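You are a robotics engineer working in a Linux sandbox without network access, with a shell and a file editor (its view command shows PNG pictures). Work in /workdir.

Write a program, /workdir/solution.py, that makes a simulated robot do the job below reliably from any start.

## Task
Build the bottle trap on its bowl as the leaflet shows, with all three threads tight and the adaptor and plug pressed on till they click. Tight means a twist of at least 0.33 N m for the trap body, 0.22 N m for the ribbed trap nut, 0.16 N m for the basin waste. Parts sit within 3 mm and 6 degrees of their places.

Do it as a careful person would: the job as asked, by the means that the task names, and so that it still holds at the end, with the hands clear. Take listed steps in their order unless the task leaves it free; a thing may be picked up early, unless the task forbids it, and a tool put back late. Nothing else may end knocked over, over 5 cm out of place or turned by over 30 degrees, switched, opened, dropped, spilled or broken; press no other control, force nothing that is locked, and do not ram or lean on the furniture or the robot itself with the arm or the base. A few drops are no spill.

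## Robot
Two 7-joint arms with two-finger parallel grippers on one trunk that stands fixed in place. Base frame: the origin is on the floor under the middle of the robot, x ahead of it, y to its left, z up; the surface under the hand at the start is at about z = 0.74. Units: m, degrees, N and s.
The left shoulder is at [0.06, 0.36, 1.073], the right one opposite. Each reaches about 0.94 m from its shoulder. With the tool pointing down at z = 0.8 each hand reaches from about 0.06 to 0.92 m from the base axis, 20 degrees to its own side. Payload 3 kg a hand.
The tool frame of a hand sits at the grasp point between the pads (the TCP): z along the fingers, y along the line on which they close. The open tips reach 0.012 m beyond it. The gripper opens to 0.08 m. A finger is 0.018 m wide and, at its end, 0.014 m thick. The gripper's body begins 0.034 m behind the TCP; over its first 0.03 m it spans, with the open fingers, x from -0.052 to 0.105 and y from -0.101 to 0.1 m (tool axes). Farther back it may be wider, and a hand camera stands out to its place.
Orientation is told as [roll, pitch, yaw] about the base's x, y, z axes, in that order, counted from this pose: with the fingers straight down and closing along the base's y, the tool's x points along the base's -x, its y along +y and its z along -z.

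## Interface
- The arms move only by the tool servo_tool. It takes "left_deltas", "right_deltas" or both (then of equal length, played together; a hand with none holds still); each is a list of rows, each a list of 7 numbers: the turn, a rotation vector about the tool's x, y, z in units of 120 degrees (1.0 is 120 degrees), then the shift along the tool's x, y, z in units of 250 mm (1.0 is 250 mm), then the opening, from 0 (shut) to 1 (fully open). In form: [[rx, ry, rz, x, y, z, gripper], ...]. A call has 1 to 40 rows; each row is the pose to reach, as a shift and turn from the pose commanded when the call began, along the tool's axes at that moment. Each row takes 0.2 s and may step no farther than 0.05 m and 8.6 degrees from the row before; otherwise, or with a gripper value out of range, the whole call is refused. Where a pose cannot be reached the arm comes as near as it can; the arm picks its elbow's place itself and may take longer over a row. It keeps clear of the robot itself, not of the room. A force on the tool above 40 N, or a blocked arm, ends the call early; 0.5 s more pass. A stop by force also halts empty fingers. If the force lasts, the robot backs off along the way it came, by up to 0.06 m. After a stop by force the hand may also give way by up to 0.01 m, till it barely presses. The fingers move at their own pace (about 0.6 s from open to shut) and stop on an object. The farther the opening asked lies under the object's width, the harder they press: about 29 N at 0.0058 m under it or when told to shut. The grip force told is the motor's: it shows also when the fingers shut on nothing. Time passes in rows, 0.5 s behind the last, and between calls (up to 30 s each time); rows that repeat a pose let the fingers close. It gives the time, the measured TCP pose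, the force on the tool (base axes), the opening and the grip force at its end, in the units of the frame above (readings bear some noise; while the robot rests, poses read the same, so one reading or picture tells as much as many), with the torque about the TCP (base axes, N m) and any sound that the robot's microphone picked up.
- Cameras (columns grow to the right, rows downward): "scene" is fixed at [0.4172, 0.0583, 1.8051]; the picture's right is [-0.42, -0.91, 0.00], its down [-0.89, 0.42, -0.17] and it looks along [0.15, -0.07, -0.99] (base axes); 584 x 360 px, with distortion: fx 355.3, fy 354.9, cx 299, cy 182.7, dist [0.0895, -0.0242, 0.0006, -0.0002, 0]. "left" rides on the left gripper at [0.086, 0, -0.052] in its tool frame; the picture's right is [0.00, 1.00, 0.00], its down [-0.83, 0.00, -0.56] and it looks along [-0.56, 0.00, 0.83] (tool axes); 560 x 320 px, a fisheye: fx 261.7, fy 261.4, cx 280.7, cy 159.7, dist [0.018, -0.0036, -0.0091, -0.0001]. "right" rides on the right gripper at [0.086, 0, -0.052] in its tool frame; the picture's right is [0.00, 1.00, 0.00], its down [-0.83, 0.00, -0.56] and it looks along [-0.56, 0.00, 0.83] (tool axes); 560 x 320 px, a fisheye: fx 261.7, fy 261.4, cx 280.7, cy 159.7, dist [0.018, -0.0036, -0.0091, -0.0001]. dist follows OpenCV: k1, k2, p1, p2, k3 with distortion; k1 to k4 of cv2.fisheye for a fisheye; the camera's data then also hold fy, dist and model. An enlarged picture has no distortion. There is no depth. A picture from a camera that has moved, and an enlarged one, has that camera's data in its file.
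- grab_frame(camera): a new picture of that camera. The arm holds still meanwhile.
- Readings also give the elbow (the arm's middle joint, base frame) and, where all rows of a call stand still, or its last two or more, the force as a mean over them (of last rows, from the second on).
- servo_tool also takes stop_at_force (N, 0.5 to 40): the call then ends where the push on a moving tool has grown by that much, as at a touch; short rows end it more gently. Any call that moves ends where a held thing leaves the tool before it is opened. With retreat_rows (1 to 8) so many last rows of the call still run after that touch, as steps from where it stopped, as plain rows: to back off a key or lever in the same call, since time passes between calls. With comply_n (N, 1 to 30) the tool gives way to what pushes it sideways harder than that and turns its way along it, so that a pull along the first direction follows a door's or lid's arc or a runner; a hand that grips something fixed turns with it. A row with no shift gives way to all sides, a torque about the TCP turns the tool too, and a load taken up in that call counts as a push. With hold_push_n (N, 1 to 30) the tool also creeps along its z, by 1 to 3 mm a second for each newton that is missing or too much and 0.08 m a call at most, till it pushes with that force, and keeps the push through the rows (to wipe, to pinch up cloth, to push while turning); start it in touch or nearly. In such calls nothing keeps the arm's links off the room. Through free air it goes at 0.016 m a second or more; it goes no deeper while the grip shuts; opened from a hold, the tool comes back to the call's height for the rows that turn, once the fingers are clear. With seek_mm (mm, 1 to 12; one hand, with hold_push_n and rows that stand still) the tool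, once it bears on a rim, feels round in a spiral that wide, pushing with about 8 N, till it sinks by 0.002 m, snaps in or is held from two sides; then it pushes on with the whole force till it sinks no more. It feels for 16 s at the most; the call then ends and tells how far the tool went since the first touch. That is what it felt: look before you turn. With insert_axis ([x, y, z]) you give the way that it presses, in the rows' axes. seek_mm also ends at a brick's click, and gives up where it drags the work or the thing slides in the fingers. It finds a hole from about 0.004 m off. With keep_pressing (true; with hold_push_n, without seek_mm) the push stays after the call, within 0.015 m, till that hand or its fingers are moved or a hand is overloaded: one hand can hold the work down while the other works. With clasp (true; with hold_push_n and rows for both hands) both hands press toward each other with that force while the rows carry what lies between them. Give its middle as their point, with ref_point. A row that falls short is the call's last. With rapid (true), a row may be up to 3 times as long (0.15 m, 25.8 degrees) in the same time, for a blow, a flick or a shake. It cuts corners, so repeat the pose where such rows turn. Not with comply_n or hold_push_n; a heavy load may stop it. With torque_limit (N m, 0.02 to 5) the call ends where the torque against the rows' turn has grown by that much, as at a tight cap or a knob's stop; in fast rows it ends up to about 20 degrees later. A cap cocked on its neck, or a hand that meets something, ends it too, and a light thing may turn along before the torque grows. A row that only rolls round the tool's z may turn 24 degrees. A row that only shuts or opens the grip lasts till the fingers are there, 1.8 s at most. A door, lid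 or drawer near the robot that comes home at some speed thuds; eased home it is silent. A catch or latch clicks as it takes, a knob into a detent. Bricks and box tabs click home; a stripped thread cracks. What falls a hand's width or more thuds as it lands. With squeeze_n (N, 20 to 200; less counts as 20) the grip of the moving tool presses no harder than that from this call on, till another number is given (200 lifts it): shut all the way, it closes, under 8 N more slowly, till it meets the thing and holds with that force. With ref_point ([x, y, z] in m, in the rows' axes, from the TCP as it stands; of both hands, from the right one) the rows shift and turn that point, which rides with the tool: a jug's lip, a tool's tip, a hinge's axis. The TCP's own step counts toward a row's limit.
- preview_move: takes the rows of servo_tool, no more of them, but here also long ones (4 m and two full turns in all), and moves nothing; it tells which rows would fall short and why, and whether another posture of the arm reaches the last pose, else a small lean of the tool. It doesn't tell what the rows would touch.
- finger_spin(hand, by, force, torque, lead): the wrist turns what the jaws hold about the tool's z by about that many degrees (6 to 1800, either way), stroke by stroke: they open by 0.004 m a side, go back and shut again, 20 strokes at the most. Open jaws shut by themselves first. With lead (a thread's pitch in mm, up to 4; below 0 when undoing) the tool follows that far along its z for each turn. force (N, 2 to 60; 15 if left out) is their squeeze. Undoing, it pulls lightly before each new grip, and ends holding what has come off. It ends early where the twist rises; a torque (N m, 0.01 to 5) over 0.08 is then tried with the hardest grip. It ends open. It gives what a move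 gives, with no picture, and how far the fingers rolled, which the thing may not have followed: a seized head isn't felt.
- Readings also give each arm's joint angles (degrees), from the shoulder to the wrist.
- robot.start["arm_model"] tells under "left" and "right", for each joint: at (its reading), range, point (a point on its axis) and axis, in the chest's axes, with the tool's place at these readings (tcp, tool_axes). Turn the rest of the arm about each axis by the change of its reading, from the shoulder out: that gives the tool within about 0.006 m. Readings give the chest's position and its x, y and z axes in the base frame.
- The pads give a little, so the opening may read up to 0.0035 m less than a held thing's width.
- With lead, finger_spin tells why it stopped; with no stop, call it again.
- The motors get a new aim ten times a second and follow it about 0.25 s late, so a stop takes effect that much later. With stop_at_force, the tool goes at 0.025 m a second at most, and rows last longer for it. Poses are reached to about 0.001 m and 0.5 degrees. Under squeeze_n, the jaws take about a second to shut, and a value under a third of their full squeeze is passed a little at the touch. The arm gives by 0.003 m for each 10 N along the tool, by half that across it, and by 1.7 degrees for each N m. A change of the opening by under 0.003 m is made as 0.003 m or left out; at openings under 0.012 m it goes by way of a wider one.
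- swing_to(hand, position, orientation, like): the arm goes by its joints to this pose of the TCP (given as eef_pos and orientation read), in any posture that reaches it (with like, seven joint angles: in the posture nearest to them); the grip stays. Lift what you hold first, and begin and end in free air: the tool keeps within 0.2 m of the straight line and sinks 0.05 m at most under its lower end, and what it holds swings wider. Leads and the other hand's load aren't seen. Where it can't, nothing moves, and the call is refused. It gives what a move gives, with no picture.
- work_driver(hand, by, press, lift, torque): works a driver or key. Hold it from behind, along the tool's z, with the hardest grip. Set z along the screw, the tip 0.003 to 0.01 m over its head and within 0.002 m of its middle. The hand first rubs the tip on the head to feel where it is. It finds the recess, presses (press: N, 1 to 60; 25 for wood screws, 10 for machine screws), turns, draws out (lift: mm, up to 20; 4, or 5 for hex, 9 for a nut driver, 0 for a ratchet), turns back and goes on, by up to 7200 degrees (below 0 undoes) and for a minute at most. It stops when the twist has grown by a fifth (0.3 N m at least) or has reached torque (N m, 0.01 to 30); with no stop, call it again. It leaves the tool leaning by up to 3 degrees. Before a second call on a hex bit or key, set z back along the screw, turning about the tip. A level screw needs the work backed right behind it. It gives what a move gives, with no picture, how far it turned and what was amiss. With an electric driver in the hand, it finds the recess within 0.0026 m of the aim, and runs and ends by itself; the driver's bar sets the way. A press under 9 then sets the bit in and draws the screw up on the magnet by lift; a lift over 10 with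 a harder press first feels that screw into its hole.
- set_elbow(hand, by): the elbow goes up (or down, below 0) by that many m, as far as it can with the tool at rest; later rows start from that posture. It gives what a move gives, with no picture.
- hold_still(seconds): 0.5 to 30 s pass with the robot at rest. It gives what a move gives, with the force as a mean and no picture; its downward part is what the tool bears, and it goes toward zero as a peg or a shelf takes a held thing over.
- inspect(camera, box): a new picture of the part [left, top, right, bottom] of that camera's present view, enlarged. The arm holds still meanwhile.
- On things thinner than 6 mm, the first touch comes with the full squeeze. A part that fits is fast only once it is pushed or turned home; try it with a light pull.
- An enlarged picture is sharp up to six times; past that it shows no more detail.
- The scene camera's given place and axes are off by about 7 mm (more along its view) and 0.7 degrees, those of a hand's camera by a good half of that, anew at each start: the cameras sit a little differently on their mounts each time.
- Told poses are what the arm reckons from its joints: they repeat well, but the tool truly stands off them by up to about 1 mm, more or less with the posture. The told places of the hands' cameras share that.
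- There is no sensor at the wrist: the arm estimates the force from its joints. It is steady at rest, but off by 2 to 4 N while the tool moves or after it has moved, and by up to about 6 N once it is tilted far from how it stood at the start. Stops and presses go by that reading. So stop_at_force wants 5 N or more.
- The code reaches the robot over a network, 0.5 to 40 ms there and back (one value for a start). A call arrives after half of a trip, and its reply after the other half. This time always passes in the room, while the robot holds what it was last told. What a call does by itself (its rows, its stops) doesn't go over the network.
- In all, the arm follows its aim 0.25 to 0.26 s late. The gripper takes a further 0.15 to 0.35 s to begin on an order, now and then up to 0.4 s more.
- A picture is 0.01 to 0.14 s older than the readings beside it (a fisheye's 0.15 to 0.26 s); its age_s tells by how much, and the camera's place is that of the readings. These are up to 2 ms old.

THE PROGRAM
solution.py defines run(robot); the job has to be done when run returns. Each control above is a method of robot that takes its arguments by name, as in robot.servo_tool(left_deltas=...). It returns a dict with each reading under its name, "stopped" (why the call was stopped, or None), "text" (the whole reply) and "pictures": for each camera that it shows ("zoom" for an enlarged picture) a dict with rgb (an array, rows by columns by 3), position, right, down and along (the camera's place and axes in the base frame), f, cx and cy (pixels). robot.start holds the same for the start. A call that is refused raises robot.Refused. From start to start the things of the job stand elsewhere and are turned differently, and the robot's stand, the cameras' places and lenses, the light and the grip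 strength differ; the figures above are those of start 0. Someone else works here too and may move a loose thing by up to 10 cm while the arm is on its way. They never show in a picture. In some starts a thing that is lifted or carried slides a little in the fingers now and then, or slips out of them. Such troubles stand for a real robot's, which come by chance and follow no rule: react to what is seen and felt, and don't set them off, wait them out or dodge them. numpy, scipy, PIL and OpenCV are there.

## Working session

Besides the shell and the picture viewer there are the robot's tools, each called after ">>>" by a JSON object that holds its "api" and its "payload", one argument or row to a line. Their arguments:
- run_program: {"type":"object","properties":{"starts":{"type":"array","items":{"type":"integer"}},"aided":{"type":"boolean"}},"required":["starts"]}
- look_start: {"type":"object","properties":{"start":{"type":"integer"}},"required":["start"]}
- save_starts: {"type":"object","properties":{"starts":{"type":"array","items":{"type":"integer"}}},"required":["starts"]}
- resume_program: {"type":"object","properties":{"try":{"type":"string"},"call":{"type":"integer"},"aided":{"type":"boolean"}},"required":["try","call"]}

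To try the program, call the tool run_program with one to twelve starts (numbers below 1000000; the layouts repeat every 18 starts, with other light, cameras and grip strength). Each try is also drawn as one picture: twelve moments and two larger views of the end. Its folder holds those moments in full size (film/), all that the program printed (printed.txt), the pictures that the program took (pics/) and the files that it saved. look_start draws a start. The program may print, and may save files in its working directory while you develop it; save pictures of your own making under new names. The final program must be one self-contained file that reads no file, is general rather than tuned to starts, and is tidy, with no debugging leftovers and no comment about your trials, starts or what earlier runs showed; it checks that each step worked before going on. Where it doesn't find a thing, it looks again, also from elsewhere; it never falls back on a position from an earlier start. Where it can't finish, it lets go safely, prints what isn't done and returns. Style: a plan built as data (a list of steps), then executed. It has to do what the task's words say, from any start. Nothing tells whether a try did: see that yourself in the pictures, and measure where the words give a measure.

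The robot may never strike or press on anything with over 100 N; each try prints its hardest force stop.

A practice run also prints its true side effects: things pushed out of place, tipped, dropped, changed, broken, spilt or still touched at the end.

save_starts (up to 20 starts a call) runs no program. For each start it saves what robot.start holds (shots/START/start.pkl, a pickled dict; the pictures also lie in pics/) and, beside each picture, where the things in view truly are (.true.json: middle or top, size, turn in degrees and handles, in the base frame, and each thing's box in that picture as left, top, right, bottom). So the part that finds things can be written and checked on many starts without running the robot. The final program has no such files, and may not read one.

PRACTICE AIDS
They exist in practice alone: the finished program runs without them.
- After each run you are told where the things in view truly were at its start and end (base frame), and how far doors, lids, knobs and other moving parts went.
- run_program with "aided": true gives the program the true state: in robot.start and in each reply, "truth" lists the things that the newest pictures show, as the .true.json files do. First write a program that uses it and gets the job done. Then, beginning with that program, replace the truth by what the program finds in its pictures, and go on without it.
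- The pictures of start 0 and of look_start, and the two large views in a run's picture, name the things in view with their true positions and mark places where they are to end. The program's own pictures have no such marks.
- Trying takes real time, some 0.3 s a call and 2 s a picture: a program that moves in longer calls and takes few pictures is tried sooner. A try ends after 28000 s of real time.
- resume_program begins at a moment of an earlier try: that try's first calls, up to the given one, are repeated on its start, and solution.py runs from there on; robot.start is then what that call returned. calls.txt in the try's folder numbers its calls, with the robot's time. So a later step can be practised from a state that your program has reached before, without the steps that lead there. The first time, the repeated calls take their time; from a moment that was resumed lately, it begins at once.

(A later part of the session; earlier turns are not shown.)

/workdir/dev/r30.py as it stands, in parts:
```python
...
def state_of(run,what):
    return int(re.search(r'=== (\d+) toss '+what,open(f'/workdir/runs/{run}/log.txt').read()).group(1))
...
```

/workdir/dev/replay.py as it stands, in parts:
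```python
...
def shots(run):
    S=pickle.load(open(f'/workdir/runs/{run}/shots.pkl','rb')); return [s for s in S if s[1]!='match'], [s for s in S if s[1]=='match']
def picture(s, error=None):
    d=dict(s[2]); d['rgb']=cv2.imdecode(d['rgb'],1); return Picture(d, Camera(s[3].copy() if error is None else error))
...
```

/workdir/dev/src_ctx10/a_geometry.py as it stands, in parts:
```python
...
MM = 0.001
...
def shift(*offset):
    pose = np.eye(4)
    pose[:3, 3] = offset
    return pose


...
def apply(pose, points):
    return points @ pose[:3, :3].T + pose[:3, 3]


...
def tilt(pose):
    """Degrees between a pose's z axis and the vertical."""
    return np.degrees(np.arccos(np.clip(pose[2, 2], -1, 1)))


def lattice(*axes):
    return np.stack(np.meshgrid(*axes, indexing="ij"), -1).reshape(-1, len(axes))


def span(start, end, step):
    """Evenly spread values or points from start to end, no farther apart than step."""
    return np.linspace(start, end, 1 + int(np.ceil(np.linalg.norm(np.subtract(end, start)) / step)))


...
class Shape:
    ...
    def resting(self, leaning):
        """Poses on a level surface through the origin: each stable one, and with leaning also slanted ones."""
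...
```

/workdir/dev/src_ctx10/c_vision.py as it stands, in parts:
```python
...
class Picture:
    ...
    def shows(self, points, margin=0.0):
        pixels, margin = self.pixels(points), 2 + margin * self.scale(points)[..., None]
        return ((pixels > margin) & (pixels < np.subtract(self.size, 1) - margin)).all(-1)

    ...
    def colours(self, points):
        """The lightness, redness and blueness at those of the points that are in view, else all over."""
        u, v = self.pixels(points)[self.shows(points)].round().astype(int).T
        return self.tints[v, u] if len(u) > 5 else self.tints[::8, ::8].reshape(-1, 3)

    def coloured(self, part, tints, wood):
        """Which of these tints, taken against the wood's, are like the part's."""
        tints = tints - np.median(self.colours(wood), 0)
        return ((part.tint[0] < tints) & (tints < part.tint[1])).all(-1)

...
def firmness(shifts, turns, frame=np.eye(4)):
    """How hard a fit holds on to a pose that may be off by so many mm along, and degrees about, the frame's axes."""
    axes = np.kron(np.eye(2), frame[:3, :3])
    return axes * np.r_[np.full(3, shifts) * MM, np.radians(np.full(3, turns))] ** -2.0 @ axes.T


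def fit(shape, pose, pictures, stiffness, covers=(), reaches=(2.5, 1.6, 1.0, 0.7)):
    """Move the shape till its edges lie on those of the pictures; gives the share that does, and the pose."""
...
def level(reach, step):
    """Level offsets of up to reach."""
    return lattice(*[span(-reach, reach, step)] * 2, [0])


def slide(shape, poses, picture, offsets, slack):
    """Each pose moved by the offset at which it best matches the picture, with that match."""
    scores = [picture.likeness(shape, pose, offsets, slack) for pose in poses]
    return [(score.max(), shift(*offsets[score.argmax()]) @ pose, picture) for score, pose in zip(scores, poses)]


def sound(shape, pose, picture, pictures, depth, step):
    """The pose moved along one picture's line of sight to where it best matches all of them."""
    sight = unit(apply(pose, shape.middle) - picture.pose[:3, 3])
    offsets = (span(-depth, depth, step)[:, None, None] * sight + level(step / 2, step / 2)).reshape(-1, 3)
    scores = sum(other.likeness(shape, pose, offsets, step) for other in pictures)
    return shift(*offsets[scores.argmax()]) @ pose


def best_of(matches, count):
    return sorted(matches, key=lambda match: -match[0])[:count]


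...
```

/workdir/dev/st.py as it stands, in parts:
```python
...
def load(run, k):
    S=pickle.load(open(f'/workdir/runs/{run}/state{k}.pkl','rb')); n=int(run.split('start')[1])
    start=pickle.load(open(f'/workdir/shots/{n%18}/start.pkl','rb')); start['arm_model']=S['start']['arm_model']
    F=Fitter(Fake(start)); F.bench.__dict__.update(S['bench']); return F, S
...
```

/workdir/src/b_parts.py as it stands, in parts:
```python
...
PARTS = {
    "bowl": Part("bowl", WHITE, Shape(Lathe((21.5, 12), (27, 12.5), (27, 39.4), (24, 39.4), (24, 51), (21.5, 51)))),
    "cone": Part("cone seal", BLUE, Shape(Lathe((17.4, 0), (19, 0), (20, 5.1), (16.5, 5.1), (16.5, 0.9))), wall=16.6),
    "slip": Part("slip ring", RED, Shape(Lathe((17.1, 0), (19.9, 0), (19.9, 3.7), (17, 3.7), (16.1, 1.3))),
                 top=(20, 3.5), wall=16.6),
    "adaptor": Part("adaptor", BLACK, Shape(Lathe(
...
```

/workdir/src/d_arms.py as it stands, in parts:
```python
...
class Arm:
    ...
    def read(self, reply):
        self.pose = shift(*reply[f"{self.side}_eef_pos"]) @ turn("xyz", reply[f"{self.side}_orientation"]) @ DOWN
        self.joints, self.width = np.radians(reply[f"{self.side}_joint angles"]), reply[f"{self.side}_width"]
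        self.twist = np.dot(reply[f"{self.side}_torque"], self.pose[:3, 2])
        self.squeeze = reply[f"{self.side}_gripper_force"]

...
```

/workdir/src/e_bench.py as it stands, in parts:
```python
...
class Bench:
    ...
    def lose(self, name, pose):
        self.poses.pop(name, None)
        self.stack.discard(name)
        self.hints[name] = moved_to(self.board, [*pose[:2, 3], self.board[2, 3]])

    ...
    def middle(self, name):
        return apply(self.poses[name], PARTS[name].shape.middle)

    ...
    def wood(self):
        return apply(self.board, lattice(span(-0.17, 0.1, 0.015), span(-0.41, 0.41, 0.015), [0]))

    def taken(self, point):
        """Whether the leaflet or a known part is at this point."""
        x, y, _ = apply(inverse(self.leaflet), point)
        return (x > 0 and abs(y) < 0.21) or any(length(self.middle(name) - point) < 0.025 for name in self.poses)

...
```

```bash
cd /workdir && cat src/a_geometry.py; cat dev/ts.sh dev/lg.sh; cat dev/st.py dev/r30.py; ls runs | tail -30
```

```text
from collections import Counter
from contextlib import suppress
from copy import copy, deepcopy
from dataclasses import dataclass, replace
from functools import lru_cache

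import cv2
import numpy as np
from scipy.optimize import least_squares
from scipy.spatial.transform import Rotation

# ---------------------------------------------------------------- poses (4 x 4, metres)

MM = 0.001
UP, LEVEL = np.array([0.0, 0.0, 1.0]), np.array([1.0, 1.0, 0.0])


def shift(*offset):
    pose = np.eye(4)
    pose[:3, 3] = offset
    return pose


def turn(axis, degrees):
    pose = np.eye(4)
    pose[:3, :3] = Rotation.from_euler(axis, degrees, degrees=True).as_matrix()
    return pose


DOWN = turn("y", 180)


def twist(six):
    """The pose made of a shift and a rotation vector."""
    pose = shift(*six[:3])
    pose[:3, :3] = Rotation.from_rotvec(six[3:]).as_matrix()
    return pose


def untwist(pose):
    return np.r_[pose[:3, 3], Rotation.from_matrix(pose[:3, :3]).as_rotvec()]


def inverse(pose):
    return np.linalg.inv(pose)


def apply(pose, points):
    return points @ pose[:3, :3].T + pose[:3, 3]


def moved_to(pose, position):
    pose = pose.copy()
    pose[:3, 3] = position
    return pose


def raised(pose, height):
    return shift(0, 0, height) @ pose


def aligned(pose, target):
    """The pose moved onto the target's axis and foot with the least turn."""
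    swing = Rotation.align_vectors([target[:3, 2]], [pose[:3, 2]])[0].as_rotvec()
    return moved_to(twist([0, 0, 0, *swing]) @ pose, target[:3, 3])


def upright(pose, point):
    """The pose set straight up about a point of its own."""
    straight = aligned(pose, np.eye(4))
    return moved_to(straight, apply(pose, point) - apply(straight, point))


def about(point, motion):
    """The motion carried out about a point instead of the origin."""
    return shift(*point) @ motion @ shift(*-point)


def apart(first, second):
    """The distance and the degrees between two poses."""
    change = untwist(inverse(first) @ second)
    return length(change[:3]), np.degrees(length(change[3:]))


def near(first, second, distance, degrees):
    return all(np.less(apart(first, second), (distance, degrees)))


def between(first, second, share):
    return first @ twist(share * untwist(inverse(first) @ second))


def length(vectors):
    return np.linalg.norm(vectors, axis=-1)


def unit(vectors):
    return vectors / np.maximum(length(vectors), 1e-12)[..., None]


def tilt(pose):
    """Degrees between a pose's z axis and the vertical."""
    return np.degrees(np.arccos(np.clip(pose[2, 2], -1, 1)))


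def lattice(*axes):
    return np.stack(np.meshgrid(*axes, indexing="ij"), -1).reshape(-1, len(axes))


def span(start, end, step):
    """Evenly spread values or points from start to end, no farther apart than step."""
    return np.linspace(start, end, 1 + int(np.ceil(np.linalg.norm(np.subtract(end, start)) / step)))


# ---------------------------------------------------------------- shapes (given in mm)

class Lathe:
    """A solid of revolution, from the corners (radius, height) of its cross-section."""
    GRAIN = 0.1 * MM

    def __init__(self, *section, place=np.eye(4)):
        self.section, self.place = np.array(section) * MM, place
        self.sides = list(zip(self.section, np.roll(self.section, -1, 0)))
        cut = np.zeros((1000, 400), np.uint8)
        cv2.fillPoly(cut, [np.int32(np.round(self.section / self.GRAIN)) + (0, 20)], 1)
        self.core = cv2.erode(cut, np.ones((5, 5))) > 0
        rings = np.vstack([span(a, b, 3 * MM) for a, b in self.sides])
        self.skin = apply(place, np.vstack([self.circle(r, z)[0] for r, z in rings]))
        self.rims = [self.circle(r, z) for r, z in self.section if r > 0]

    @staticmethod
    def circle(radius, height):
        count = 1 + int(2 * np.pi * radius / (2.5 * MM))
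        angle = 2 * np.pi * np.arange(count) / count
        cos, sin = np.cos(angle), np.sin(angle)
        return np.c_[radius * cos, radius * sin, np.full(count, height)], np.c_[-sin, cos, 0 * cos]

    def contains(self, points):
        x, y, z = (apply(inverse(self.place), points) / self.GRAIN).T
        return self.core[np.clip(z + 20.5, 0, 999).astype(int), np.minimum(np.hypot(x, y) + 0.5, 399).astype(int)].T

    def lines(self, eye):
        """Points and directions of the rims and of the outline as seen from eye."""
        x, y, z = apply(inverse(self.place), eye)
        lines = list(self.rims)
        for (r0, z0), (r1, z1) in self.sides:
            if z1 - z0 > 3 * MM:
                cosine = (r0 + (z - z0) * (r1 - r0) / (z1 - z0)) / max(np.hypot(x, y), MM)
                for angle in np.arctan2(y, x) + np.arccos([cosine] if abs(cosine) < 1 else []) * [[1], [-1]]:
                    for cos, sin in zip(np.cos(angle), np.sin(angle)):
                        lines.append(segment([r0 * cos, r0 * sin, z0], [r1 * cos, r1 * sin, z1], 2 * MM))
        points, directions = map(np.vstack, zip(*lines))
        return apply(self.place, points), directions @ self.place[:3, :3].T


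class Box:
    """A block between two corners."""

    def __init__(self, low, high, place=np.eye(4), grain=3):
        self.low, self.high, self.place = np.array(low) * MM, np.array(high) * MM, place
        corners = lattice(*zip(self.low, self.high))
        step = max(3 * MM, length(self.high - self.low) / 60)
        edges = [segment(a, b, step) for a in corners for b in corners if (b > a).sum() == (b != a).sum() == 1]
        self.edges = [np.vstack(part) for part in zip(*edges)]
        points = lattice(*(span(a, b, grain * MM) for a, b in zip(self.low, self.high)))
        self.skin = apply(place, points[((points == self.low) | (points == self.high)).any(1)])

    def contains(self, points):
        points = apply(inverse(self.place), points)
        return ((points > self.low + 0.2 * MM) & (points < self.high - 0.2 * MM)).all(-1)

    def lines(self, eye):
        return apply(self.place, self.edges[0]), self.edges[1] @ self.place[:3, :3].T


def segment(start, end, step):
    points = span(start, end, step)
    return (points[1:] + points[:-1]) / 2, unit(np.diff(points, axis=0))


class Shape:
    """A rigid thing made of solids. Its origin is the middle of its foot."""
    RAY = np.cumsum(np.geomspace(0.4, 4.5, 64)) * MM

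    def __init__(self, *solids):
        self.solids = solids
        self.skin = np.vstack([solid.skin for solid in solids])
        self.height = solids[0].skin[:, 2].max()
        self.middle = UP * self.height / 2
        self.flip = about(self.middle, DOWN)
        self.radius = length(self.skin - self.middle).max()
        self.round = len(solids) == 1
        self.sketches = {}

    def resting(self, leaning):
        """Poses on a level surface through the origin: each stable one, and with leaning also slanted ones."""
        radii, heights = self.solids[0].section.T

        def stance(slant):
            return np.max(radii * np.sin(np.radians(slant)) - (heights - self.middle[2]) * np.cos(np.radians(slant)))

        slants = [0, 180] + [a for a in range(1, 180) if stance(a - 1) > stance(a) <= stance(a + 1)] + leaning
        poses = []
        for slant in slants:
            rolls = [0] if self.round or slant in (0, 180) else [-80, 80]
            for bearing in range(0, 360, 360 if self.round and slant in (0, 180) else 15):
                poses += [shift(0, 0, stance(slant)) @ turn("z", bearing) @ turn("y", slant) @ turn("z", roll)
                          @ shift(*-self.middle) for roll in rolls]
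        return poses

    def hides(self, points, eye):
        """Which points this shape covers from eye."""
        rays = unit(eye - points)
        begin = np.maximum(((self.middle - points) * rays).sum(1) - self.radius, 0)
        probes = points[:, None] + rays[:, None] * (begin[:, None] + self.RAY)[..., None]
        return np.any([solid.contains(probes).any(1) for solid in self.solids], axis=0)

    def edges(self, eye):
        points, directions = map(np.vstack, zip(*(solid.lines(eye) for solid in self.solids)))
        seen = ~self.hides(points, eye)
        return points[seen], directions[seen]

    def sketch(self, eye):
        """A thinned set of edges, shared between similar views."""
        x, y, z = eye - self.middle
        bearing = np.degrees(np.arctan2(y, x))
        key = (0 if self.round else 10 * round(bearing / 10), 4 * round(np.degrees(np.arctan2(np.hypot(x, y), z)) / 4),
               2 ** (round(2 * np.log2(length(eye - self.middle))) / 2))
        if key not in self.sketches:
            edges = self.edges(self.middle + (turn("z", key[0]) @ turn("y", key[1]))[:3, 2] * key[2])
            self.sketches[key] = [part[::1 + len(part) // 130] for part in edges]
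        return [apply(turn("z", bearing if self.round else 0), part) for part in self.sketches[key]]
#!/bin/bash
awk -v p="toss $2" '/=== /{on=($0~p)} on' /workdir/runs/$1/log.txt | grep -vE 'choose .* None|  \. |=== ' | sed "s/ yaw.*//; s/ {'name.*centre/ /" | cut -c1-140 | head -${3:-16}
#!/bin/bash
# lg.sh run [from-step] [width]: log without moves
awk -v s="${2:-0}" '/=== /{on=($4>=s)} on' /workdir/runs/$1/log.txt | grep -v '  \. ' | grep -v '_bowl share.*XX' | sed 's/ true \[.*//' | cut -c1-${3:-170}
exec(open('/workdir/dev/replay.py').read())
class Fake:
    def __init__(s, start): s.start = start
def load(run, k):
    S=pickle.load(open(f'/workdir/runs/{run}/state{k}.pkl','rb')); n=int(run.split('start')[1])
    start=pickle.load(open(f'/workdir/shots/{n%18}/start.pkl','rb')); start['arm_model']=S['start']['arm_model']
    F=Fitter(Fake(start)); F.bench.__dict__.update(S['bench']); return F, S
def plot(B, out, extra=()):
    R=B.relief().heights; im=cv2.applyColorMap(np.uint8(np.clip((R-.73)/.2,0,1)*255),cv2.COLORMAP_TURBO)
    for pts in extra:
        i,j=B.relief().cells(pts); im[i,j]=255
    im=cv2.resize(im[50:450,150:750][::-1,::-1],None,fx=2,fy=2,interpolation=cv2.INTER_NEAREST)
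    for n in B.poses:
        x,y,_=B.middle(n); cv2.putText(im,n,(int((0.6-y)*1000),int((1.0-x)*1000)),0,.5,(255,255,255),1)
    cv2.imwrite(out,im)
exec(open('/workdir/dev/r23.py').read().split("if sys.argv[1]")[0])
import re
def state_of(run,what):
    return int(re.search(r'=== (\d+) toss '+what,open(f'/workdir/runs/{run}/log.txt').read()).group(1))
def seen(run,tag): return [m[10] for m in shots(run)[1] if m[2]==tag][0]
if __name__=='__main__' and len(sys.argv)==1:
    F,S=load('053_start338',state_of('053_start338','cone')); B=F.bench; B.poses['cone']=seen('053_start338','ov047_cone')
    print([(w.round(1).tolist(),round(float(h))) for w,h in F.ways_out('cone')]); print(dry_nudge(F,'cone'))
    F,S=load('053_start344',state_of('053_start344','waste')); B=F.bench; B.poses['waste']=seen('053_start344','ov073_waste')
    arm=F.arms[0]; print(np.degrees(arm.linkage.low),np.degrees(arm.linkage.high))
    for z in (.852,.826,.783):
        T=shift(.5456,.2039,z)@turn('xyz',[.4,48.6,135.3])@DOWN; q,s=arm.linkage.solve(np.array([T])); print(np.degrees(q),s)
047_start321
047_start322
047_start323
048_start323
049_start323
050_start324
050_start325
050_start326
050_start327
050_start328
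050_start329
050_start330
050_start331
050_start332
050_start333
050_start334
050_start335
052_start336
053_start336
053_start337
053_start338
053_start339
053_start340
053_start341
053_start342
053_start343
053_start344
053_start345
053_start346
053_start347
```

```bash
cd /workdir && for s in 336 341 342 343 344; do echo "## $s"; grep -n "plug" runs/053_start$s/log.txt | grep -v "===" | cut -c1-210 | head -30; done
```

```text
## 336
68:[51 119s] hunt plug x1 0.60 0s err [-0.1 -3.2  0.8] tilt 1/0 true [737. 272. 769.] yaw 119.0 ft [0.752, 0.786] [np.float64(0.34), np.float64(0.0)]
361:[286 634s] choose plug seat   ('left', 0, 0, [-0.5, 0.87, 0.0])
365:[290 647s] ov072_plug share 0.00 moved [0. 0. 0.] err [13.9 -0.2  1.8] tilt 0/49 true [723. 269. 767.] yaw 115.0 ft [0.731, 0.802]
368:[294 656s] hunt plug x1 0.24 0s err [-8.8 -5.1 -5.8] tilt 4/49 true [723. 269. 767.] yaw 115.0 ft [0.731, 0.802] [np.float64(0.0), np.float64(0.0)]
369:[294 656s] hunt plug x122 0.66 3s err [ 0.3 -2.1 -1.3] tilt 48/49 true [723. 269. 767.] yaw 115.0 ft [0.731, 0.802] [np.float64(0.5), np.float64(0.49)]
371:[296 662s] ov073_plug share 0.93 moved [0.2 0.4 1.3] err [ 0.6 -1.6  0.1] tilt 48/49 true [723. 269. 767.] yaw 115.0 ft [0.731, 0.802]
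372:[296 662s] choose plug seat   ('left', 30, 0, [-0.26, 0.97, 0.0])
374:[298 665s] ov074_plug share 0.94 moved [-0.2  0.5 -0.6] err [ 0.1 -0.8 -0.7] tilt 49/49 true [723. 269. 767.] yaw 115.0 ft [0.731, 0.802]
381:[304 676s] TOSSED plug [716.6 175.7 874.2]
382:[304 676s] MISHAP the plug slipped out of the fingers
386:[308 686s] hunt plug x1 0.55 0s err [  15.1 -199.2    1.8] tilt 1/180 true [671. 177. 769.] yaw 107.0 ft [0.752, 0.786] [np.float64(0.5)]
389:[311 697s] ov075_plug share 0.00 moved [0. 0. 0.] err [  15.1 -199.2   -0.2] tilt 0/180 true [671. 177. 769.] yaw 107.0 ft [0.752, 0.786]
392:[314 708s] ov076_plug share 0.56 moved [ -3.7   3.4 -15.8] err [ -3.6   0.2 -16.1] tilt 5/180 true [671. 177. 769.] yaw 107.0 ft [0.752, 0.786]
393:[314 708s] choose plug seat   ('left', 0, 0, [0.0, 1.0, 0.0])
396:[317 712s] ov077_plug share 0.64 moved [ 2.3 -2.4 -4.5] err [ -0.5  -1.  -20.6] tilt 2/180 true [671. 177. 769.] yaw 107.0 ft [0.752, 0.786]
397:[317 712s] choose plug seat   ('left', 0, 0, [0.5, 0.87, 0.0])
399:[319 716s] ov078_plug share 0.54 moved [-7.   5.1 -9.6] err [-7.1  3.7 -9.9] tilt 2/180 true [671. 177. 769.] yaw 107.0 ft [0.752, 0.786]
404:[323 725s] MISHAP the fingers missed the plug
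408:[327 733s] hunt plug x1 0.55 0s err [  0.7  -1.7 -22.7] tilt 0/180 true [671. 177. 769.] yaw 107.0 ft [0.752, 0.786] [np.float64(0.0)]
409:[327 733s] choose plug seat   ('left', 0, 0, [0.0, 1.0, 0.0])
411:[329 736s] ov079_plug share 0.50 moved [ -5.1  -0.5 -16.1] err [ -4.   -0.9 -16.4] tilt 5/180 true [671. 177. 769.] yaw 107.0 ft [0.752, 0.786]
412:[329 736s] choose plug seat   ('left', 0, 0, [0.0, 1.0, 0.0])
414:[331 739s] ov080_plug share 0.60 moved [ 2.6  1.8 -4.3] err [ -0.9  -0.2 -20.7] tilt 3/180 true [671. 177. 769.] yaw 107.0 ft [0.752, 0.786]
415:[331 739s] choose plug seat   ('left', 0, 0, [1.0, -0.0, 0.0])
417:[333 745s] ov081_plug share 0.55 moved [  2.    6.1 -13.1] err [ -0.4   5.1 -13.4] tilt 6/180 true [671. 177. 769.] yaw 107.0 ft [0.752, 0.786]
418:[333 745s] choose plug seat   ('left', 0, 0, [-0.0, -1.0, 0.0])
420:[335 751s] ov082_plug share 0.63 moved [ 0.3 -6.3 -8.4] err [  0.9  -0.6 -21.8] tilt 2/180 true [671. 177. 769.] yaw 107.0 ft [0.752, 0.786]
421:[335 751s] choose plug seat   ('left', 0, 0, [0.87, -0.5, 0.0])
423:[337 756s] ov083_plug share 0.56 moved [ 4.6  7.9 -9.4] err [ 4.9  7.2 -9.7] tilt 2/180 true [671. 177. 769.] yaw 107.0 ft [0.752, 0.786]
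428:[341 765s] MISHAP the fingers missed the plug
## 341
66:[49 120s] hunt plug x1 0.68 0s err [-0.1 -0.8 -0.3] tilt 1/0 true [557. 416. 769.] yaw -36.0 ft [0.752, 0.786] [np.float64(0.0), np.float64(0.0)]
68:[49 120s] choose plug seat   ('left', 0, 0, [-0.5, 0.87, 0.0])
72:[53 132s] ov027_plug share 0.96 moved [-0.1  0.9  0. ] err [-0.2  0.1 -0.2] tilt 0/0 true [557. 416. 769.] yaw -36.0 ft [0.752, 0.786]
77:[57 141s] MISHAP the fingers missed the plug
81:[61 148s] hunt plug x1 0.57 0s err [  0.1  -0.7 -21.5] tilt 0/180 true [595. 359. 769.] yaw 103.0 ft [0.752, 0.786] []
82:[61 148s] choose plug seat   ('left', 0, 0, [-0.97, 0.26, 0.0])
84:[63 152s] ov028_plug share 0.51 moved [-2.7 -8.9 -9. ] err [-2.2 -9.  -9.2] tilt 3/180 true [595. 359. 769.] yaw 103.0 ft [0.752, 0.786]
89:[67 161s] MISHAP the fingers missed the plug
93:[71 171s] hunt plug x1 0.56 0s err [  0.3  -0.9 -21.9] tilt 1/180 true [595. 359. 769.] yaw 103.0 ft [0.752, 0.786] [np.float64(0.0)]
94:[71 171s] choose plug seat   ('left', 0, 0, [1.0, -0.0, 0.0])
96:[73 178s] ov029_plug share 0.56 moved [ -1.1   5.5 -16.5] err [  0.1   3.4 -16.8] tilt 5/180 true [595. 359. 769.] yaw 103.0 ft [0.752, 0.786]
97:[73 178s] choose plug seat   ('left', 0, 0, [1.0, -0.0, 0.0])
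99:[75 180s] ov030_plug share 0.68 moved [ 0.5 -4.5 -5.5] err [ -0.1   0.1 -22.2] tilt 0/180 true [595. 359. 769.] yaw 103.0 ft [0.752, 0.786]
100:[75 180s] choose plug seat   ('left', 0, 0, [0.97, 0.26, 0.0])
102:[77 183s] ov031_plug share 0.48 moved [ -0.1   0.8 -19.9] err [ -0.7   1.8 -20.2] tilt 4/180 true [595. 359. 769.] yaw 103.0 ft [0.752, 0.786]
105:[81 190s] hunt plug x1 0.57 0s err [  0.2  -0.8 -21.4] tilt 1/180 true [595. 359. 769.] yaw 103.0 ft [0.752, 0.786] [np.float64(0.0)]
106:[81 190s] choose plug seat   ('left', 0, 0, [0.97, 0.26, 0.0])
108:[83 196s] ov032_plug share 0.56 moved [ -1.9   5.3 -16.2] err [ -0.5   3.7 -16.5] tilt 5/180 true [595. 359. 769.] yaw 103.0 ft [0.752, 0.786]
109:[83 196s] choose plug seat   ('left', 0, 0, [1.0, -0.0, 0.0])
111:[85 199s] ov033_plug share 0.69 moved [ 1.4 -4.7 -6. ] err [ -0.3  -0.2 -22.4] tilt 0/180 true [595. 359. 769.] yaw 103.0 ft [0.752, 0.786]
112:[85 199s] MISHAP the plug is not where it seemed to be
114:[85 199s] choose plug seat   ('left', 0, 0, [1.0, -0.0, 0.0])
116:[87 201s] ov034_plug share 0.61 moved [  0.1   0.2 -21.7] err [ -0.1  -0.1 -21.9] tilt 0/180 true [595. 359. 769.] yaw 103.0 ft [0.752, 0.786]
121:[91 210s] MISHAP the fingers missed the plug
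123:[91 210s] GAVE UP plug {'name': 'click plug', 'centre': [0.595, 0.359, 0.769], 'size': [0.052, 0.052, 0.034], 'yaw': 103.0, 'tilt': 180, 'foot_top_z': [0.752, 0.786]}
## 342
66:[49 115s] hunt plug x1 0.50 0s err [-1.  -2.2  0.3] tilt 2/0 true [551. 383. 769.] yaw 106.0 ft [0.752, 0.786] [np.float64(0.0), np.float64(0.0)]
69:[52 125s] ov027_plug share 0.96 moved [1.  1.6 0.1] err [ 0.1 -0.6 -0.1] tilt 0/0 true [551. 383. 769.] yaw 106.0 ft [0.752, 0.786]
153:[121 260s] choose plug seat   ('left', 0, 0, [0.87, 0.5, 0.0])
156:[124 266s] ov040_plug share 0.88 moved [ 0.3 -0.1  0.2] err [ 0.4 -0.8 -0. ] tilt 0/0 true [551. 383. 769.] yaw 106.0 ft [0.752, 0.786]
163:[130 278s] TOSSED plug [609.  214.7 876.1]
164:[130 278s] MISHAP the plug slipped out of the fingers
168:[134 284s] hunt plug x1 0.25 0s err [  54.  -229.7    3.1] tilt 1/55 true [614. 254. 768.] yaw 104.0 ft [0.734, 0.803] [np.float64(0.0), np.float64(0.0)]
169:[134 284s] hunt plug x122 0.00 4s err [-40.7  -3.1 -19.2] tilt 15/55 true [614. 254. 768.] yaw 104.0 ft [0.734, 0.803] []
177:[147 313s] hunt plug x1 0.20 0s err [   1.4 -615.7  -20.9] tilt 5/55 true [614. 254. 768.] yaw 104.0 ft [0.734, 0.803] [np.float64(0.0), np.float64(0.0)]
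178:[147 313s] hunt plug x122 0.41 13s err [  76.2 -251.9   14. ] tilt 38/55 true [614. 254. 768.] yaw 104.0 ft [0.734, 0.803] [np.float64(0.0), np.float64(0.0)]
181:[150 336s] ov041_plug share 0.59 moved [-0.5  0.5 -3. ] err [  75.9 -251.3   11.1] tilt 36/55 true [614. 254. 768.] yaw 104.0 ft [0.734, 0.803]
182:[150 336s] choose plug seat   None
183:[150 336s] choose plug    None
184:[150 336s] choose plug  flip  None
185:[150 336s] choose plug seat  tight ('left', -15, 0, [0.34, -0.94, 0.0])
188:[153 345s] ov042_plug share 0.54 moved [0.6 3.8 1.5] err [  77.6 -248.3   12.8] tilt 35/55 true [614. 254. 768.] yaw 104.0 ft [0.734, 0.803]
194:[159 358s] ov043_plug share 0.49 moved [ -5.3 -15.1  12.9] err [-66.9  69.   52.3] tilt 31/55 true [614. 254. 768.] yaw 104.0 ft [0.734, 0.803]
195:[159 358s] ov044_plug share 0.17 moved [-0.   0.   0.1] err [-64.4  75.8  41.9] tilt 1/55 true [614. 254. 768.] yaw 104.0 ft [0.734, 0.803]
202:[165 369s] ov045_plug share 0.49 moved [-12.8  -6.9  13.7] err [-71.2  72.6  51.9] tilt 30/55 true [614. 254. 768.] yaw 104.0 ft [0.734, 0.803]
203:[165 369s] ov046_plug share 0.17 moved [-0.1 -0.  -0. ] err [-65.5  75.   40.4] tilt 0/55 true [614. 254. 768.] yaw 104.0 ft [0.734, 0.803]
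233:[195 405s] ov047_plug share 0.48 moved [  3.  -15.8  13.2] err [-63.7  68.2  51.7] tilt 31/54 true [614. 254. 768.] yaw 104.0 ft [0.734, 0.803]
234:[195 405s] ov048_plug share 0.19 moved [0. 0. 0.] err [-64.9  75.4  41. ] tilt 0/54 true [614. 254. 768.] yaw 104.0 ft [0.734, 0.803]
264:[225 442s] ov049_plug share 0.44 moved [-12.3  -5.9  13.7] err [-71.   73.   52.7] tilt 28/54 true [614. 254. 768.] yaw 104.0 ft [0.734, 0.803]
265:[225 442s] ov050_plug share 0.20 moved [ 0.  -0.   0.1] err [-66.   75.3  41. ] tilt 1/54 true [614. 254. 768.] yaw 104.0 ft [0.734, 0.803]
295:[255 476s] ov051_plug share 0.42 moved [ -3.5 -10.7  13.8] err [-66.   72.1  52.4] tilt 29/54 true [614. 254. 768.] yaw 104.0 ft [0.733, 0.803]
296:[255 476s] ov052_plug share 0.15 moved [ 0.  -0.1 -0.1] err [-65.1  75.1  40.7] tilt 0/54 true [614. 254. 768.] yaw 104.0 ft [0.733, 0.803]
326:[285 510s] ov053_plug share 0.44 moved [ -4.  -11.1  14.1] err [-66.   71.8  52.7] tilt 29/54 true [614. 254. 768.] yaw 104.0 ft [0.733, 0.803]
327:[285 510s] ov054_plug share 0.17 moved [ 0.1 -0.  -0. ] err [-64.8  75.3  40.5] tilt 0/54 true [614. 254. 768.] yaw 104.0 ft [0.733, 0.803]
357:[315 544s] ov055_plug share 0.44 moved [  3.8 -23.6  13. ] err [-62.9  60.1  51.5] tilt 30/54 true [614. 254. 768.] yaw 104.0 ft [0.733, 0.803]
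358:[315 544s] ov056_plug share 0.19 moved [ 0.  -0.  -0.1] err [-65.   75.5  40.7] tilt 0/54 true [614. 254. 768.] yaw 104.0 ft [0.733, 0.803]
## 343
66:[49 116s] hunt plug x1 0.62 0s err [-0.5 -0.1 -2.2] tilt 2/0 true [563. 393. 757.] yaw -34.0 ft [0.74, 0.774] [np.float64(0.0), np.float64(0.0)]
159:[123 300s] choose plug seat   ('left', 0, 0, [0.97, 0.26, 0.0])
162:[126 307s] ov041_plug share 0.94 moved [ 0.1  0.8 -0.3] err [-0.3  0.6 -0.6] tilt 0/0 true [563. 393. 757.] yaw -34.0 ft [0.74, 0.774]
169:[132 321s] TOSSED plug [611.7  84.9 930.6]
170:[132 321s] MISHAP the plug slipped out of the fingers
174:[136 328s] hunt plug x1 0.37 0s err [-104.6  -71.1  -10.5] tilt 5/49 true [605. 134. 767.] yaw -16.0 ft [0.728, 0.805] [np.float64(0.24), np.float64(0.19)]
176:[138 331s] ov042_plug share 0.71 moved [-7.6 -9.3 -6.7] err [-112.9  -79.8   -5. ] tilt 3/49 true [605. 134. 767.] yaw -16.0 ft [0.728, 0.805]
177:[138 331s] choose plug seat   None
178:[138 331s] choose plug    None
179:[138 331s] choose plug  flip  None
180:[138 331s] choose plug seat  tight None
181:[138 331s] choose plug   tight None
182:[138 331s] choose plug  flip tight None
183:[138 331s] choose plug    ('right', 0, 0, [0.0, 1.0, 0.0])
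## 344
66:[49 121s] hunt plug x1 0.64 0s err [-1.3 -1.9 -0.1] tilt 1/0 true [646. 264. 769.] yaw -3.0 ft [0.752, 0.786] [np.float64(0.0), np.float64(0.0)]
181:[148 356s] choose plug seat   ('left', 0, 0, [-0.5, 0.87, 0.0])
185:[152 368s] ov041_plug share 0.92 moved [1.  1.4 0.4] err [-0.2 -0.4  0.2] tilt 1/0 true [646. 264. 769.] yaw -3.0 ft [0.752, 0.786]
192:[158 379s] TOSSED plug [621.2 142.2 870.8]
193:[158 379s] MISHAP the plug slipped out of the fingers
197:[162 388s] hunt plug x1 0.57 0s err [  1.3  -0.1 -24.3] tilt 1/180 true [692. 195. 769.] yaw -174.0 ft [0.752, 0.786] [np.float64(0.17), 0.0]
198:[162 388s] choose plug seat   ('left', 0, 0, [-0.26, 0.97, 0.0])
201:[165 393s] ov042_plug share 0.67 moved [ -3.1  -0.3 -20.2] err [ -1.3  -0.  -20.5] tilt 2/180 true [692. 195. 769.] yaw -174.0 ft [0.752, 0.786]
206:[169 402s] MISHAP the fingers missed the plug
210:[173 410s] hunt plug x1 0.56 0s err [  0.4  -0.9 -23.8] tilt 2/180 true [692. 196. 769.] yaw -174.0 ft [0.752, 0.786] [np.float64(0.0), np.float64(0.0)]
211:[173 410s] choose plug seat   ('left', 0, 0, [0.26, 0.97, 0.0])
213:[175 414s] ov043_plug share 0.67 moved [ -2.5   1.  -20.3] err [ -1.5  -0.1 -20.6] tilt 2/180 true [692. 196. 769.] yaw -174.0 ft [0.752, 0.786]
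218:[179 424s] MISHAP the fingers missed the plug
222:[183 431s] hunt plug x1 0.58 0s err [  0.   -1.4 -23.6] tilt 1/180 true [692. 196. 769.] yaw -174.0 ft [0.752, 0.786] [np.float64(0.0), 0.0]
223:[183 431s] choose plug seat   ('left', 0, 0, [0.0, 1.0, 0.0])
225:[185 435s] ov044_plug share 0.69 moved [ -2.4   0.5 -20. ] err [ -1.7  -0.8 -20.2] tilt 2/180 true [692. 196. 769.] yaw -174.0 ft [0.752, 0.786]
230:[189 444s] MISHAP the fingers missed the plug
232:[189 444s] GAVE UP plug {'name': 'click plug', 'centre': [0.692, 0.195, 0.769], 'size': [0.052, 0.052, 0.034], 'yaw': -173.0, 'tilt': 180, 'foot_top_z': [0.752, 0.786]}
```

```bash
cd /workdir && cat dev/replay.py dev/r25.py; sed -n 160,200p runs/053_start342/log.txt | cut -c1-200
```

```text
import sys, glob, json, pickle, time
for f in sorted(glob.glob('/workdir/src/[a-z]_*.py')): exec(compile(open(f).read(), f, 'exec'))
sys.path[:0]=['/workdir']; from mont import mont
np.set_printoptions(suppress=True, linewidth=200, precision=1)
def shots(run):
    S=pickle.load(open(f'/workdir/runs/{run}/shots.pkl','rb')); return [s for s in S if s[1]!='match'], [s for s in S if s[1]=='match']
def picture(s, error=None):
    d=dict(s[2]); d['rgb']=cv2.imdecode(d['rgb'],1); return Picture(d, Camera(s[3].copy() if error is None else error))
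def records(run, pick=lambda tag: True):
    P,M=shots(run)
    for _,_,tag,told,error,guesses,covers,reach,doubt,share,pose,t in M:
        if not pick(tag): continue
        s=[s for s in P if np.allclose(s[2]['position'],told[:3,3],atol=1e-6) and np.allclose(s[2]['along'],told[:3,2],atol=1e-6)][-1]
        yield tag, tag.split('_')[1], picture(s,error), guesses, [(PARTS[c].shape if isinstance(c,str) else fingers(c),p) for c,p in covers], reach, doubt, share, pose, t
def err(name,pose,t): return (apply(pose, PARTS[name].shape.middle+[.014*(name=='body'),0,0])-t['centre'])*1e3 if t else None
def draw(pic, shape, pose, covers=(), text='', edges=False):
    im=pic.rgb.copy()
    if edges: im[pic.distance.min(0)==0]=(0,255,255)
    pts,_,_,hit=pic.pairs(shape,pose,covers,.5*MM)
    for u,h in zip(pic.pixels(pts),hit): cv2.circle(im,tuple(np.round(u*8).astype(int).tolist()),9,(0,255,0) if h else (255,0,255),-1,cv2.LINE_AA,3)
    cv2.putText(im,text,(5,22),0,.7,(255,255,0),2); return im
exec(open('/workdir/dev/st.py').read())
P,M=shots('050_start328')
F,S=load('050_start328',4); B=F.bench; del B.poses['body']
part=PARTS['body']; sh=part.shape; t=dict(centre=[.675,-.089,.768])
for lo,hi in ((144,148),(149,162),(163,176)):
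    sel=[picture(s) for s in P if lo<=s[0]<=hi]
    places=apply(B.board,lattice(span(-0.27, 0.27, 0.09), span(-0.54, 0.54, 0.09), [0])) if lo>144 else apply(moved_to(B.board,[.6325,-.24,.752]), lattice(*[span(-0.135, 0.135, 0.09)] * 2, [0]))
    st=sh.resting([22,70,110,158]); t0=time.process_time()
    f=hunt(part,st,sel,places,B.wood(),B.taken)
    print(len(st),[(round(s,2),err('body',p,t),round(tilt(p))) for s,p in f[:2]],time.process_time()-t0)
B.poses['body']=np.load('dev/body328.npy')
for m in (ROOMY,TIGHT):
    for f in (False,True):
        c=F.choose('body',None,f,m); print(m,f,c and (c[0].side,c[1]))
plot(B,'view/a.png')
F,S=load('050_start330',4); B=F.bench
pose=[m[10] for m in shots('050_start330')[1] if m[2]=='ov044_body'][0]; np.save('dev/body330.npy',pose)
B.poses['body']=pose; plot(B,'view/b.png'); print(pose.round(2).tolist())
[128 274s]   . l servo4 [551.  382.4 818.2] [  0.2   0.  -59.7] w50.6 g44 F[-0.3  0.   0.6] Tz0.09 q7 -58 
[129 276s]   . l servo6 [584.2 286.6 903.9] [  0.8   0.4 -59. ] w50.6 g44 F[0.4 1.3 1.7] Tz-0.00 q7 -47 
[130 278s]   . l servo4 [616.8 191.3 925.9] [  0.7   0.6 -58.4] w75.5 g0 F[-1.1  0.5  1.5] Tz0.01 q7 -36 heard: thud
[130 278s] TOSSED plug [609.  214.7 876.1]
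[130 278s] MISHAP the plug slipped out of the fingers
[130 278s] === 3 toss plug 2 (try 1) real 448s cpu 36s
[131 280s]   . l servo7 [584.5 240.9 996.6] [  0.4   0.1 -56.7] w75.5 g0 F[0.  0.1 2.3] Tz0.07 q7 -43 
[133 284s]   . l servo19 [562.9 168.4 996.5] [-0.2 -0.1 23.5] w75.5 g0 F[0.6 0.4 1.8] Tz-0.05 q7 45 
[134 284s] hunt plug x1 0.25 0s err [  54.  -229.7    3.1] tilt 1/55 true [614. 254. 768.] yaw 104.0 ft [0.734, 0.803] [np.float64(0.0), np.float64(0.0)]
[134 284s] hunt plug x122 0.00 4s err [-40.7  -3.1 -19.2] tilt 15/55 true [614. 254. 768.] yaw 104.0 ft [0.734, 0.803] []
[135 291s]   . l servo13 [ 577.2  422.3 1105.2] [-0.1 -0.3 60.8] w75.5 g0 F[0.8 0.1 2.1] Tz0.11 q7 54 
[137 294s]   . l servo9 [ 549.3  245.9 1105. ] [-0.1  0.2 41.1] w75.5 g0 F[-0.7  0.4  1.7] Tz-0.05 q7 52 
[139 296s]   . l servo9 [ 528.6   67.6 1105.3] [ 0.  -0.1 21.3] w75.5 g0 F[0.8 0.2 1.5] Tz0.01 q7 53 
[141 301s]   . l servo21 [ 361.5  561.4 1148.7] [ 0.1  0.1 29.9] w75.5 g0 F[ 0.2 -0.5  0.7] Tz0.22 q7 6 
[142 308s]   . r servo29 [ 591.8 -215.1 1104.2] [ 0.2 -0.1 68.2] w63.7 g0 F[-2.  -0.6  0.4] Tz-0.05 q7 -53 
[144 310s]   . r servo10 [ 558.8 -404.9 1104.3] [-0.2  0.  48.9] w63.7 g0 F[-1.5 -0.7  0.2] Tz0.08 q7 -56 
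[146 313s]   . r servo9 [ 534.2 -575.9 1104.1] [ 0.1  0.3 29.2] w63.7 g0 F[-1.1 -1.3  0.7] Tz0.05 q7 -54 
[147 313s] hunt plug x1 0.20 0s err [   1.4 -615.7  -20.9] tilt 5/55 true [614. 254. 768.] yaw 104.0 ft [0.734, 0.803] [np.float64(0.0), np.float64(0.0)]
[147 313s] hunt plug x122 0.41 13s err [  76.2 -251.9   14. ] tilt 38/55 true [614. 254. 768.] yaw 104.0 ft [0.734, 0.803] [np.float64(0.0), np.float64(0.0)]
[148 330s]   . r servo12 [ 359.7 -559.7 1149.7] [ -0.1  -0.2 -30.1] w63.7 g0 F[-1.  -1.3 -0.1] Tz-0.12 q7 -6 
[149 336s]   . l servo27 [681.3   0.9 872.5] [-0.2 -0.2  0.7] w75.5 g0 F[ 0.8 -0.1  1.6] Tz0.11 q7 38 
[150 336s] ov041_plug share 0.59 moved [-0.5  0.5 -3. ] err [  75.9 -251.3   11.1] tilt 36/55 true [614. 254. 768.] yaw 104.0 ft [0.734, 0.803]
[150 336s] choose plug seat   None
[150 336s] choose plug    None
[150 336s] choose plug  flip  None
[150 336s] choose plug seat  tight ('left', -15, 0, [0.34, -0.94, 0.0])
[151 344s]   . l servo28 [681.9  -4.4 864.6] [  -9.5   20.  -157.3] w75.5 g0 F[-0.3  1.   2.2] Tz0.05 q7 -94 
[152 345s]   . l servo2 [681.9  -4.3 865. ] [  -9.5   20.  -157.3] w68.5 g0 F[-0.1  1.1  1.6] Tz-0.00 q7 -94 
[153 345s] ov042_plug share 0.54 moved [0.6 3.8 1.5] err [  77.6 -248.3   12.8] tilt 35/55 true [614. 254. 768.] yaw 104.0 ft [0.734, 0.803]
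[154 346s]   . l servo2 [684.7  -2.  841.5] [ -13.1   17.6 -156.1] w68.5 g0 F[0.7 1.5 0.9] Tz-0.10 q7 -95 
[155 350s]   . l servo19 [684.7  -1.9 797.4] [ -13.1   17.6 -156.2] w68.5 g0 F[0.7 1.4 2.8] Tz-0.29 q7 -94 
[156 352s]   . l servo3 [684.9  -2.1 797.5] [ -13.    17.7 -156.1] w53.4 g44 F[0.7 1.1 2.5] Tz-0.25 q7 -94 
[157 353s]   . l servo3 [684.6  -2.1 826.6] [ -13.4   17.5 -156.3] w53.4 g44 F[0.6 1.3 1.6] Tz-0.02 q7 -94 
[158 358s]   . l servo18 [550.3 331.  829.3] [  -0.3  -15.  -110.7] w53.4 g44 F[-0.3  0.5  0.5] Tz-0.05 q7 -114 
[159 358s] ov043_plug share 0.49 moved [ -5.3 -15.1  12.9] err [-66.9  69.   52.3] tilt 31/55 true [614. 254. 768.] yaw 104.0 ft [0.734, 0.803]
[159 358s] ov044_plug share 0.17 moved [-0.   0.   0.1] err [-64.4  75.8  41.9] tilt 1/55 true [614. 254. 768.] yaw 104.0 ft [0.734, 0.803]
[160 360s]   . l servo4 [550.4 330.5 803.3] [   0.   -15.3 -110.9] w53.4 g43 F[-1.7  0.3 16.5] Tz-0.05 q7 -114 
[160 360s] MISHAP the left arm fell short
[161 364s]   . l servo15 [547.8 329.3 823. ] [   0.4  -14.6 -155.1] w53.4 g43 F[0.4 0.4 1.3] Tz-0.06 q7 -144 
[162 366s]   . l servo5 [548.4 329.2 883.1] [   0.4  -14.6 -155.1] w53.4 g43 F[0.3 0.3 0.8] Tz-0.04 q7 -148 
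[163 367s]   . l swing0 [549.6 329.8 975.9] [   0.4  -15.2 -155.6] w53.4 g44 F[-0.6 -0.3 -0.1] Tz0.16 q7 -158 
```

```bash
cd /workdir && cat > dev/r32.py <<'E'
exec(open('/workdir/dev/r30.py').read().split("if __name__")[0])
run='053_start342'
P,M=shots(run); F,S=load(run,state_of(run,'plug')); B=F.bench
print({n:(B.middle(n)*1e3).round() for n in B.poses})
sel=[s for s in P if 131<=s[0]<=134]
cv2.imwrite('view/a.png',np.hstack([cv2.imdecode(s[2]['rgb'],1)[...,::-1] for s in sel]))
E
python3 dev/r32.py
```

```text
{'bowl': array([683.,  -1., 778.]), 'cone': array([ 572., -151.,  764.]), 'slip': array([743., 149., 763.]), 'pipe': array([671., 110., 796.]), 'body': array([ 624., -348.,  779.]), 'dip': array([590., -44., 776.]), 'waste': array([752., 270., 776.]), 'nut': array([ 767., -127.,  761.]), 'plug': array([551., 382., 769.]), 'adaptor': array([ 643., -181.,  770.]), 'seal': array([549., 110., 761.])}
```

View /workdir/view/a.png

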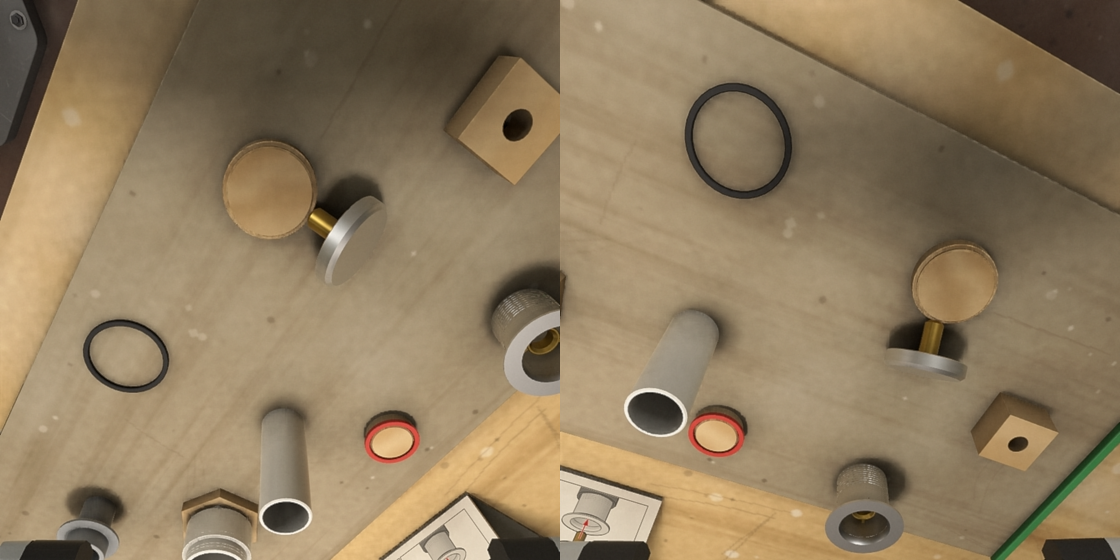

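```bash
cd /workdir && cat >> dev/r32.py <<'E'
B.lose('plug',shift(.609,.2147,.87))
pics=[picture(s) for s in sel]; part=PARTS['plug']; sh=part.shape; t=dict(centre=[.614,.254,.768])
hint=B.hints['plug']; places=apply(hint, lattice(*[span(-0.135, 0.135, 0.09)] * 2, [0]))
st=sh.resting([22,70,110,158]); print(sorted({round(tilt(p)) for p in st}))
starts=[]
for place in places:
    for pic in [p for p in pics if p.shows(place,.02)]:
        starts+=best_of(slide(sh,[shift(*place)@s for s in st],pic,level(.045,3*MM),3*MM),4)
starts=[s for s in starts if not B.taken(apply(s[1],sh.middle))]
ims=[]
for sc,pose,pic in best_of(starts,14):
    p2=fit(sh,sound(sh,pose,pic,pics,20*MM,2*MM),pics,firmness(8,10),reaches=(4,3,2,1.5))[1]
    o=[]
    for v in pics:
        share,seen_=fit(sh,p2,[v],firmness((1,1,.3),1),reaches=(2,1.2,1.)); o.append((round(share,2),round(v.coloured(part,v.colours(apply(seen_,sh.skin)),B.wood()).mean(),2)))
    print(round(sc,2),err('plug',pose,t),round(tilt(pose)),err('plug',p2,t),round(tilt(p2)),o)
E
python3 dev/r32.py
```

```text
{'bowl': array([683.,  -1., 778.]), 'cone': array([ 572., -151.,  764.]), 'slip': array([743., 149., 763.]), 'pipe': array([671., 110., 796.]), 'body': array([ 624., -348.,  779.]), 'dip': array([590., -44., 776.]), 'waste': array([752., 270., 776.]), 'nut': array([ 767., -127.,  761.]), 'plug': array([551., 382., 769.]), 'adaptor': array([ 643., -181.,  770.]), 'seal': array([549., 110., 761.])}
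[0, 22, 50, 70, 110, 158, 180]
0.78 [-40.8   1.2   1.9] 22 [-39.7  -5.9 -24.7] 8 [(np.float64(0.74), np.float64(0.0)), (np.float64(0.55), np.float64(0.0))]
0.76 [-41.    2.7   1.9] 22 [-41.   -2.1 -17.4] 19 [(np.float64(0.48), np.float64(0.0)), (np.float64(0.32), np.float64(0.0))]
0.76 [-48.3  -1.6   1.9] 22 [-42.6  -6.9 -21.2] 11 [(np.float64(0.5), np.float64(0.0)), (np.float64(0.63), np.float64(0.0))]
0.75 [-45.3   1.4   0.8] 0 [-42.   -6.5 -22.4] 12 [(np.float64(0.5), np.float64(0.0)), (np.float64(0.48), np.float64(0.0))]
0.74 [-48.5   2.9   1.9] 22 [-44.8  -3.9 -21.3] 17 [(np.float64(0.57), np.float64(0.0)), (np.float64(0.39), np.float64(0.0))]
0.74 [-48.3   4.4   1.9] 22 [-44.6  -3.2 -20.1] 17 [(np.float64(0.5), np.float64(0.0)), (np.float64(0.38), np.float64(0.0))]
0.73 [-47.   -3.3   1.9] 22 [-41.9  -7.1 -20.5] 18 [(np.float64(0.55), np.float64(0.0)), (np.float64(0.39), np.float64(0.0))]
0.73 [-48.5  -3.1   1.9] 22 [-42.3  -7.3 -20.9] 11 [(np.float64(0.55), np.float64(0.0)), (np.float64(0.62), np.float64(0.0))]
0.73 [-50.    2.7   1.9] 22 [-44.3  -3.8 -21.1] 16 [(np.float64(0.52), np.float64(0.0)), (np.float64(0.36), np.float64(0.0))]
0.73 [-48.3   1.4   1.9] 22 [-43.5  -5.3 -21.9] 13 [(np.float64(0.5), np.float64(0.0)), (np.float64(0.48), np.float64(0.0))]
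0.73 [-48.5  -0.1   1.9] 22 [-43.7  -5.4 -22. ] 14 [(np.float64(0.53), np.float64(0.0)), (np.float64(0.49), np.float64(0.0))]
0.73 [-48.5   2.9   1.9] 22 [-43.6  -3.9 -23.6] 14 [(np.float64(0.55), np.float64(0.0)), (np.float64(0.48), np.float64(0.0))]
0.73 [-41.   -0.3   1.9] 22 [-39.5  -6.1 -24.9] 10 [(np.float64(0.71), np.float64(0.0)), (np.float64(0.52), np.float64(0.0))]
0.72 [-43.8   4.2   1.9] 22 [-41.5  -3.1 -19.8] 12 [(np.float64(0.53), np.float64(0.0)), (np.float64(0.48), np.float64(0.0))]
```

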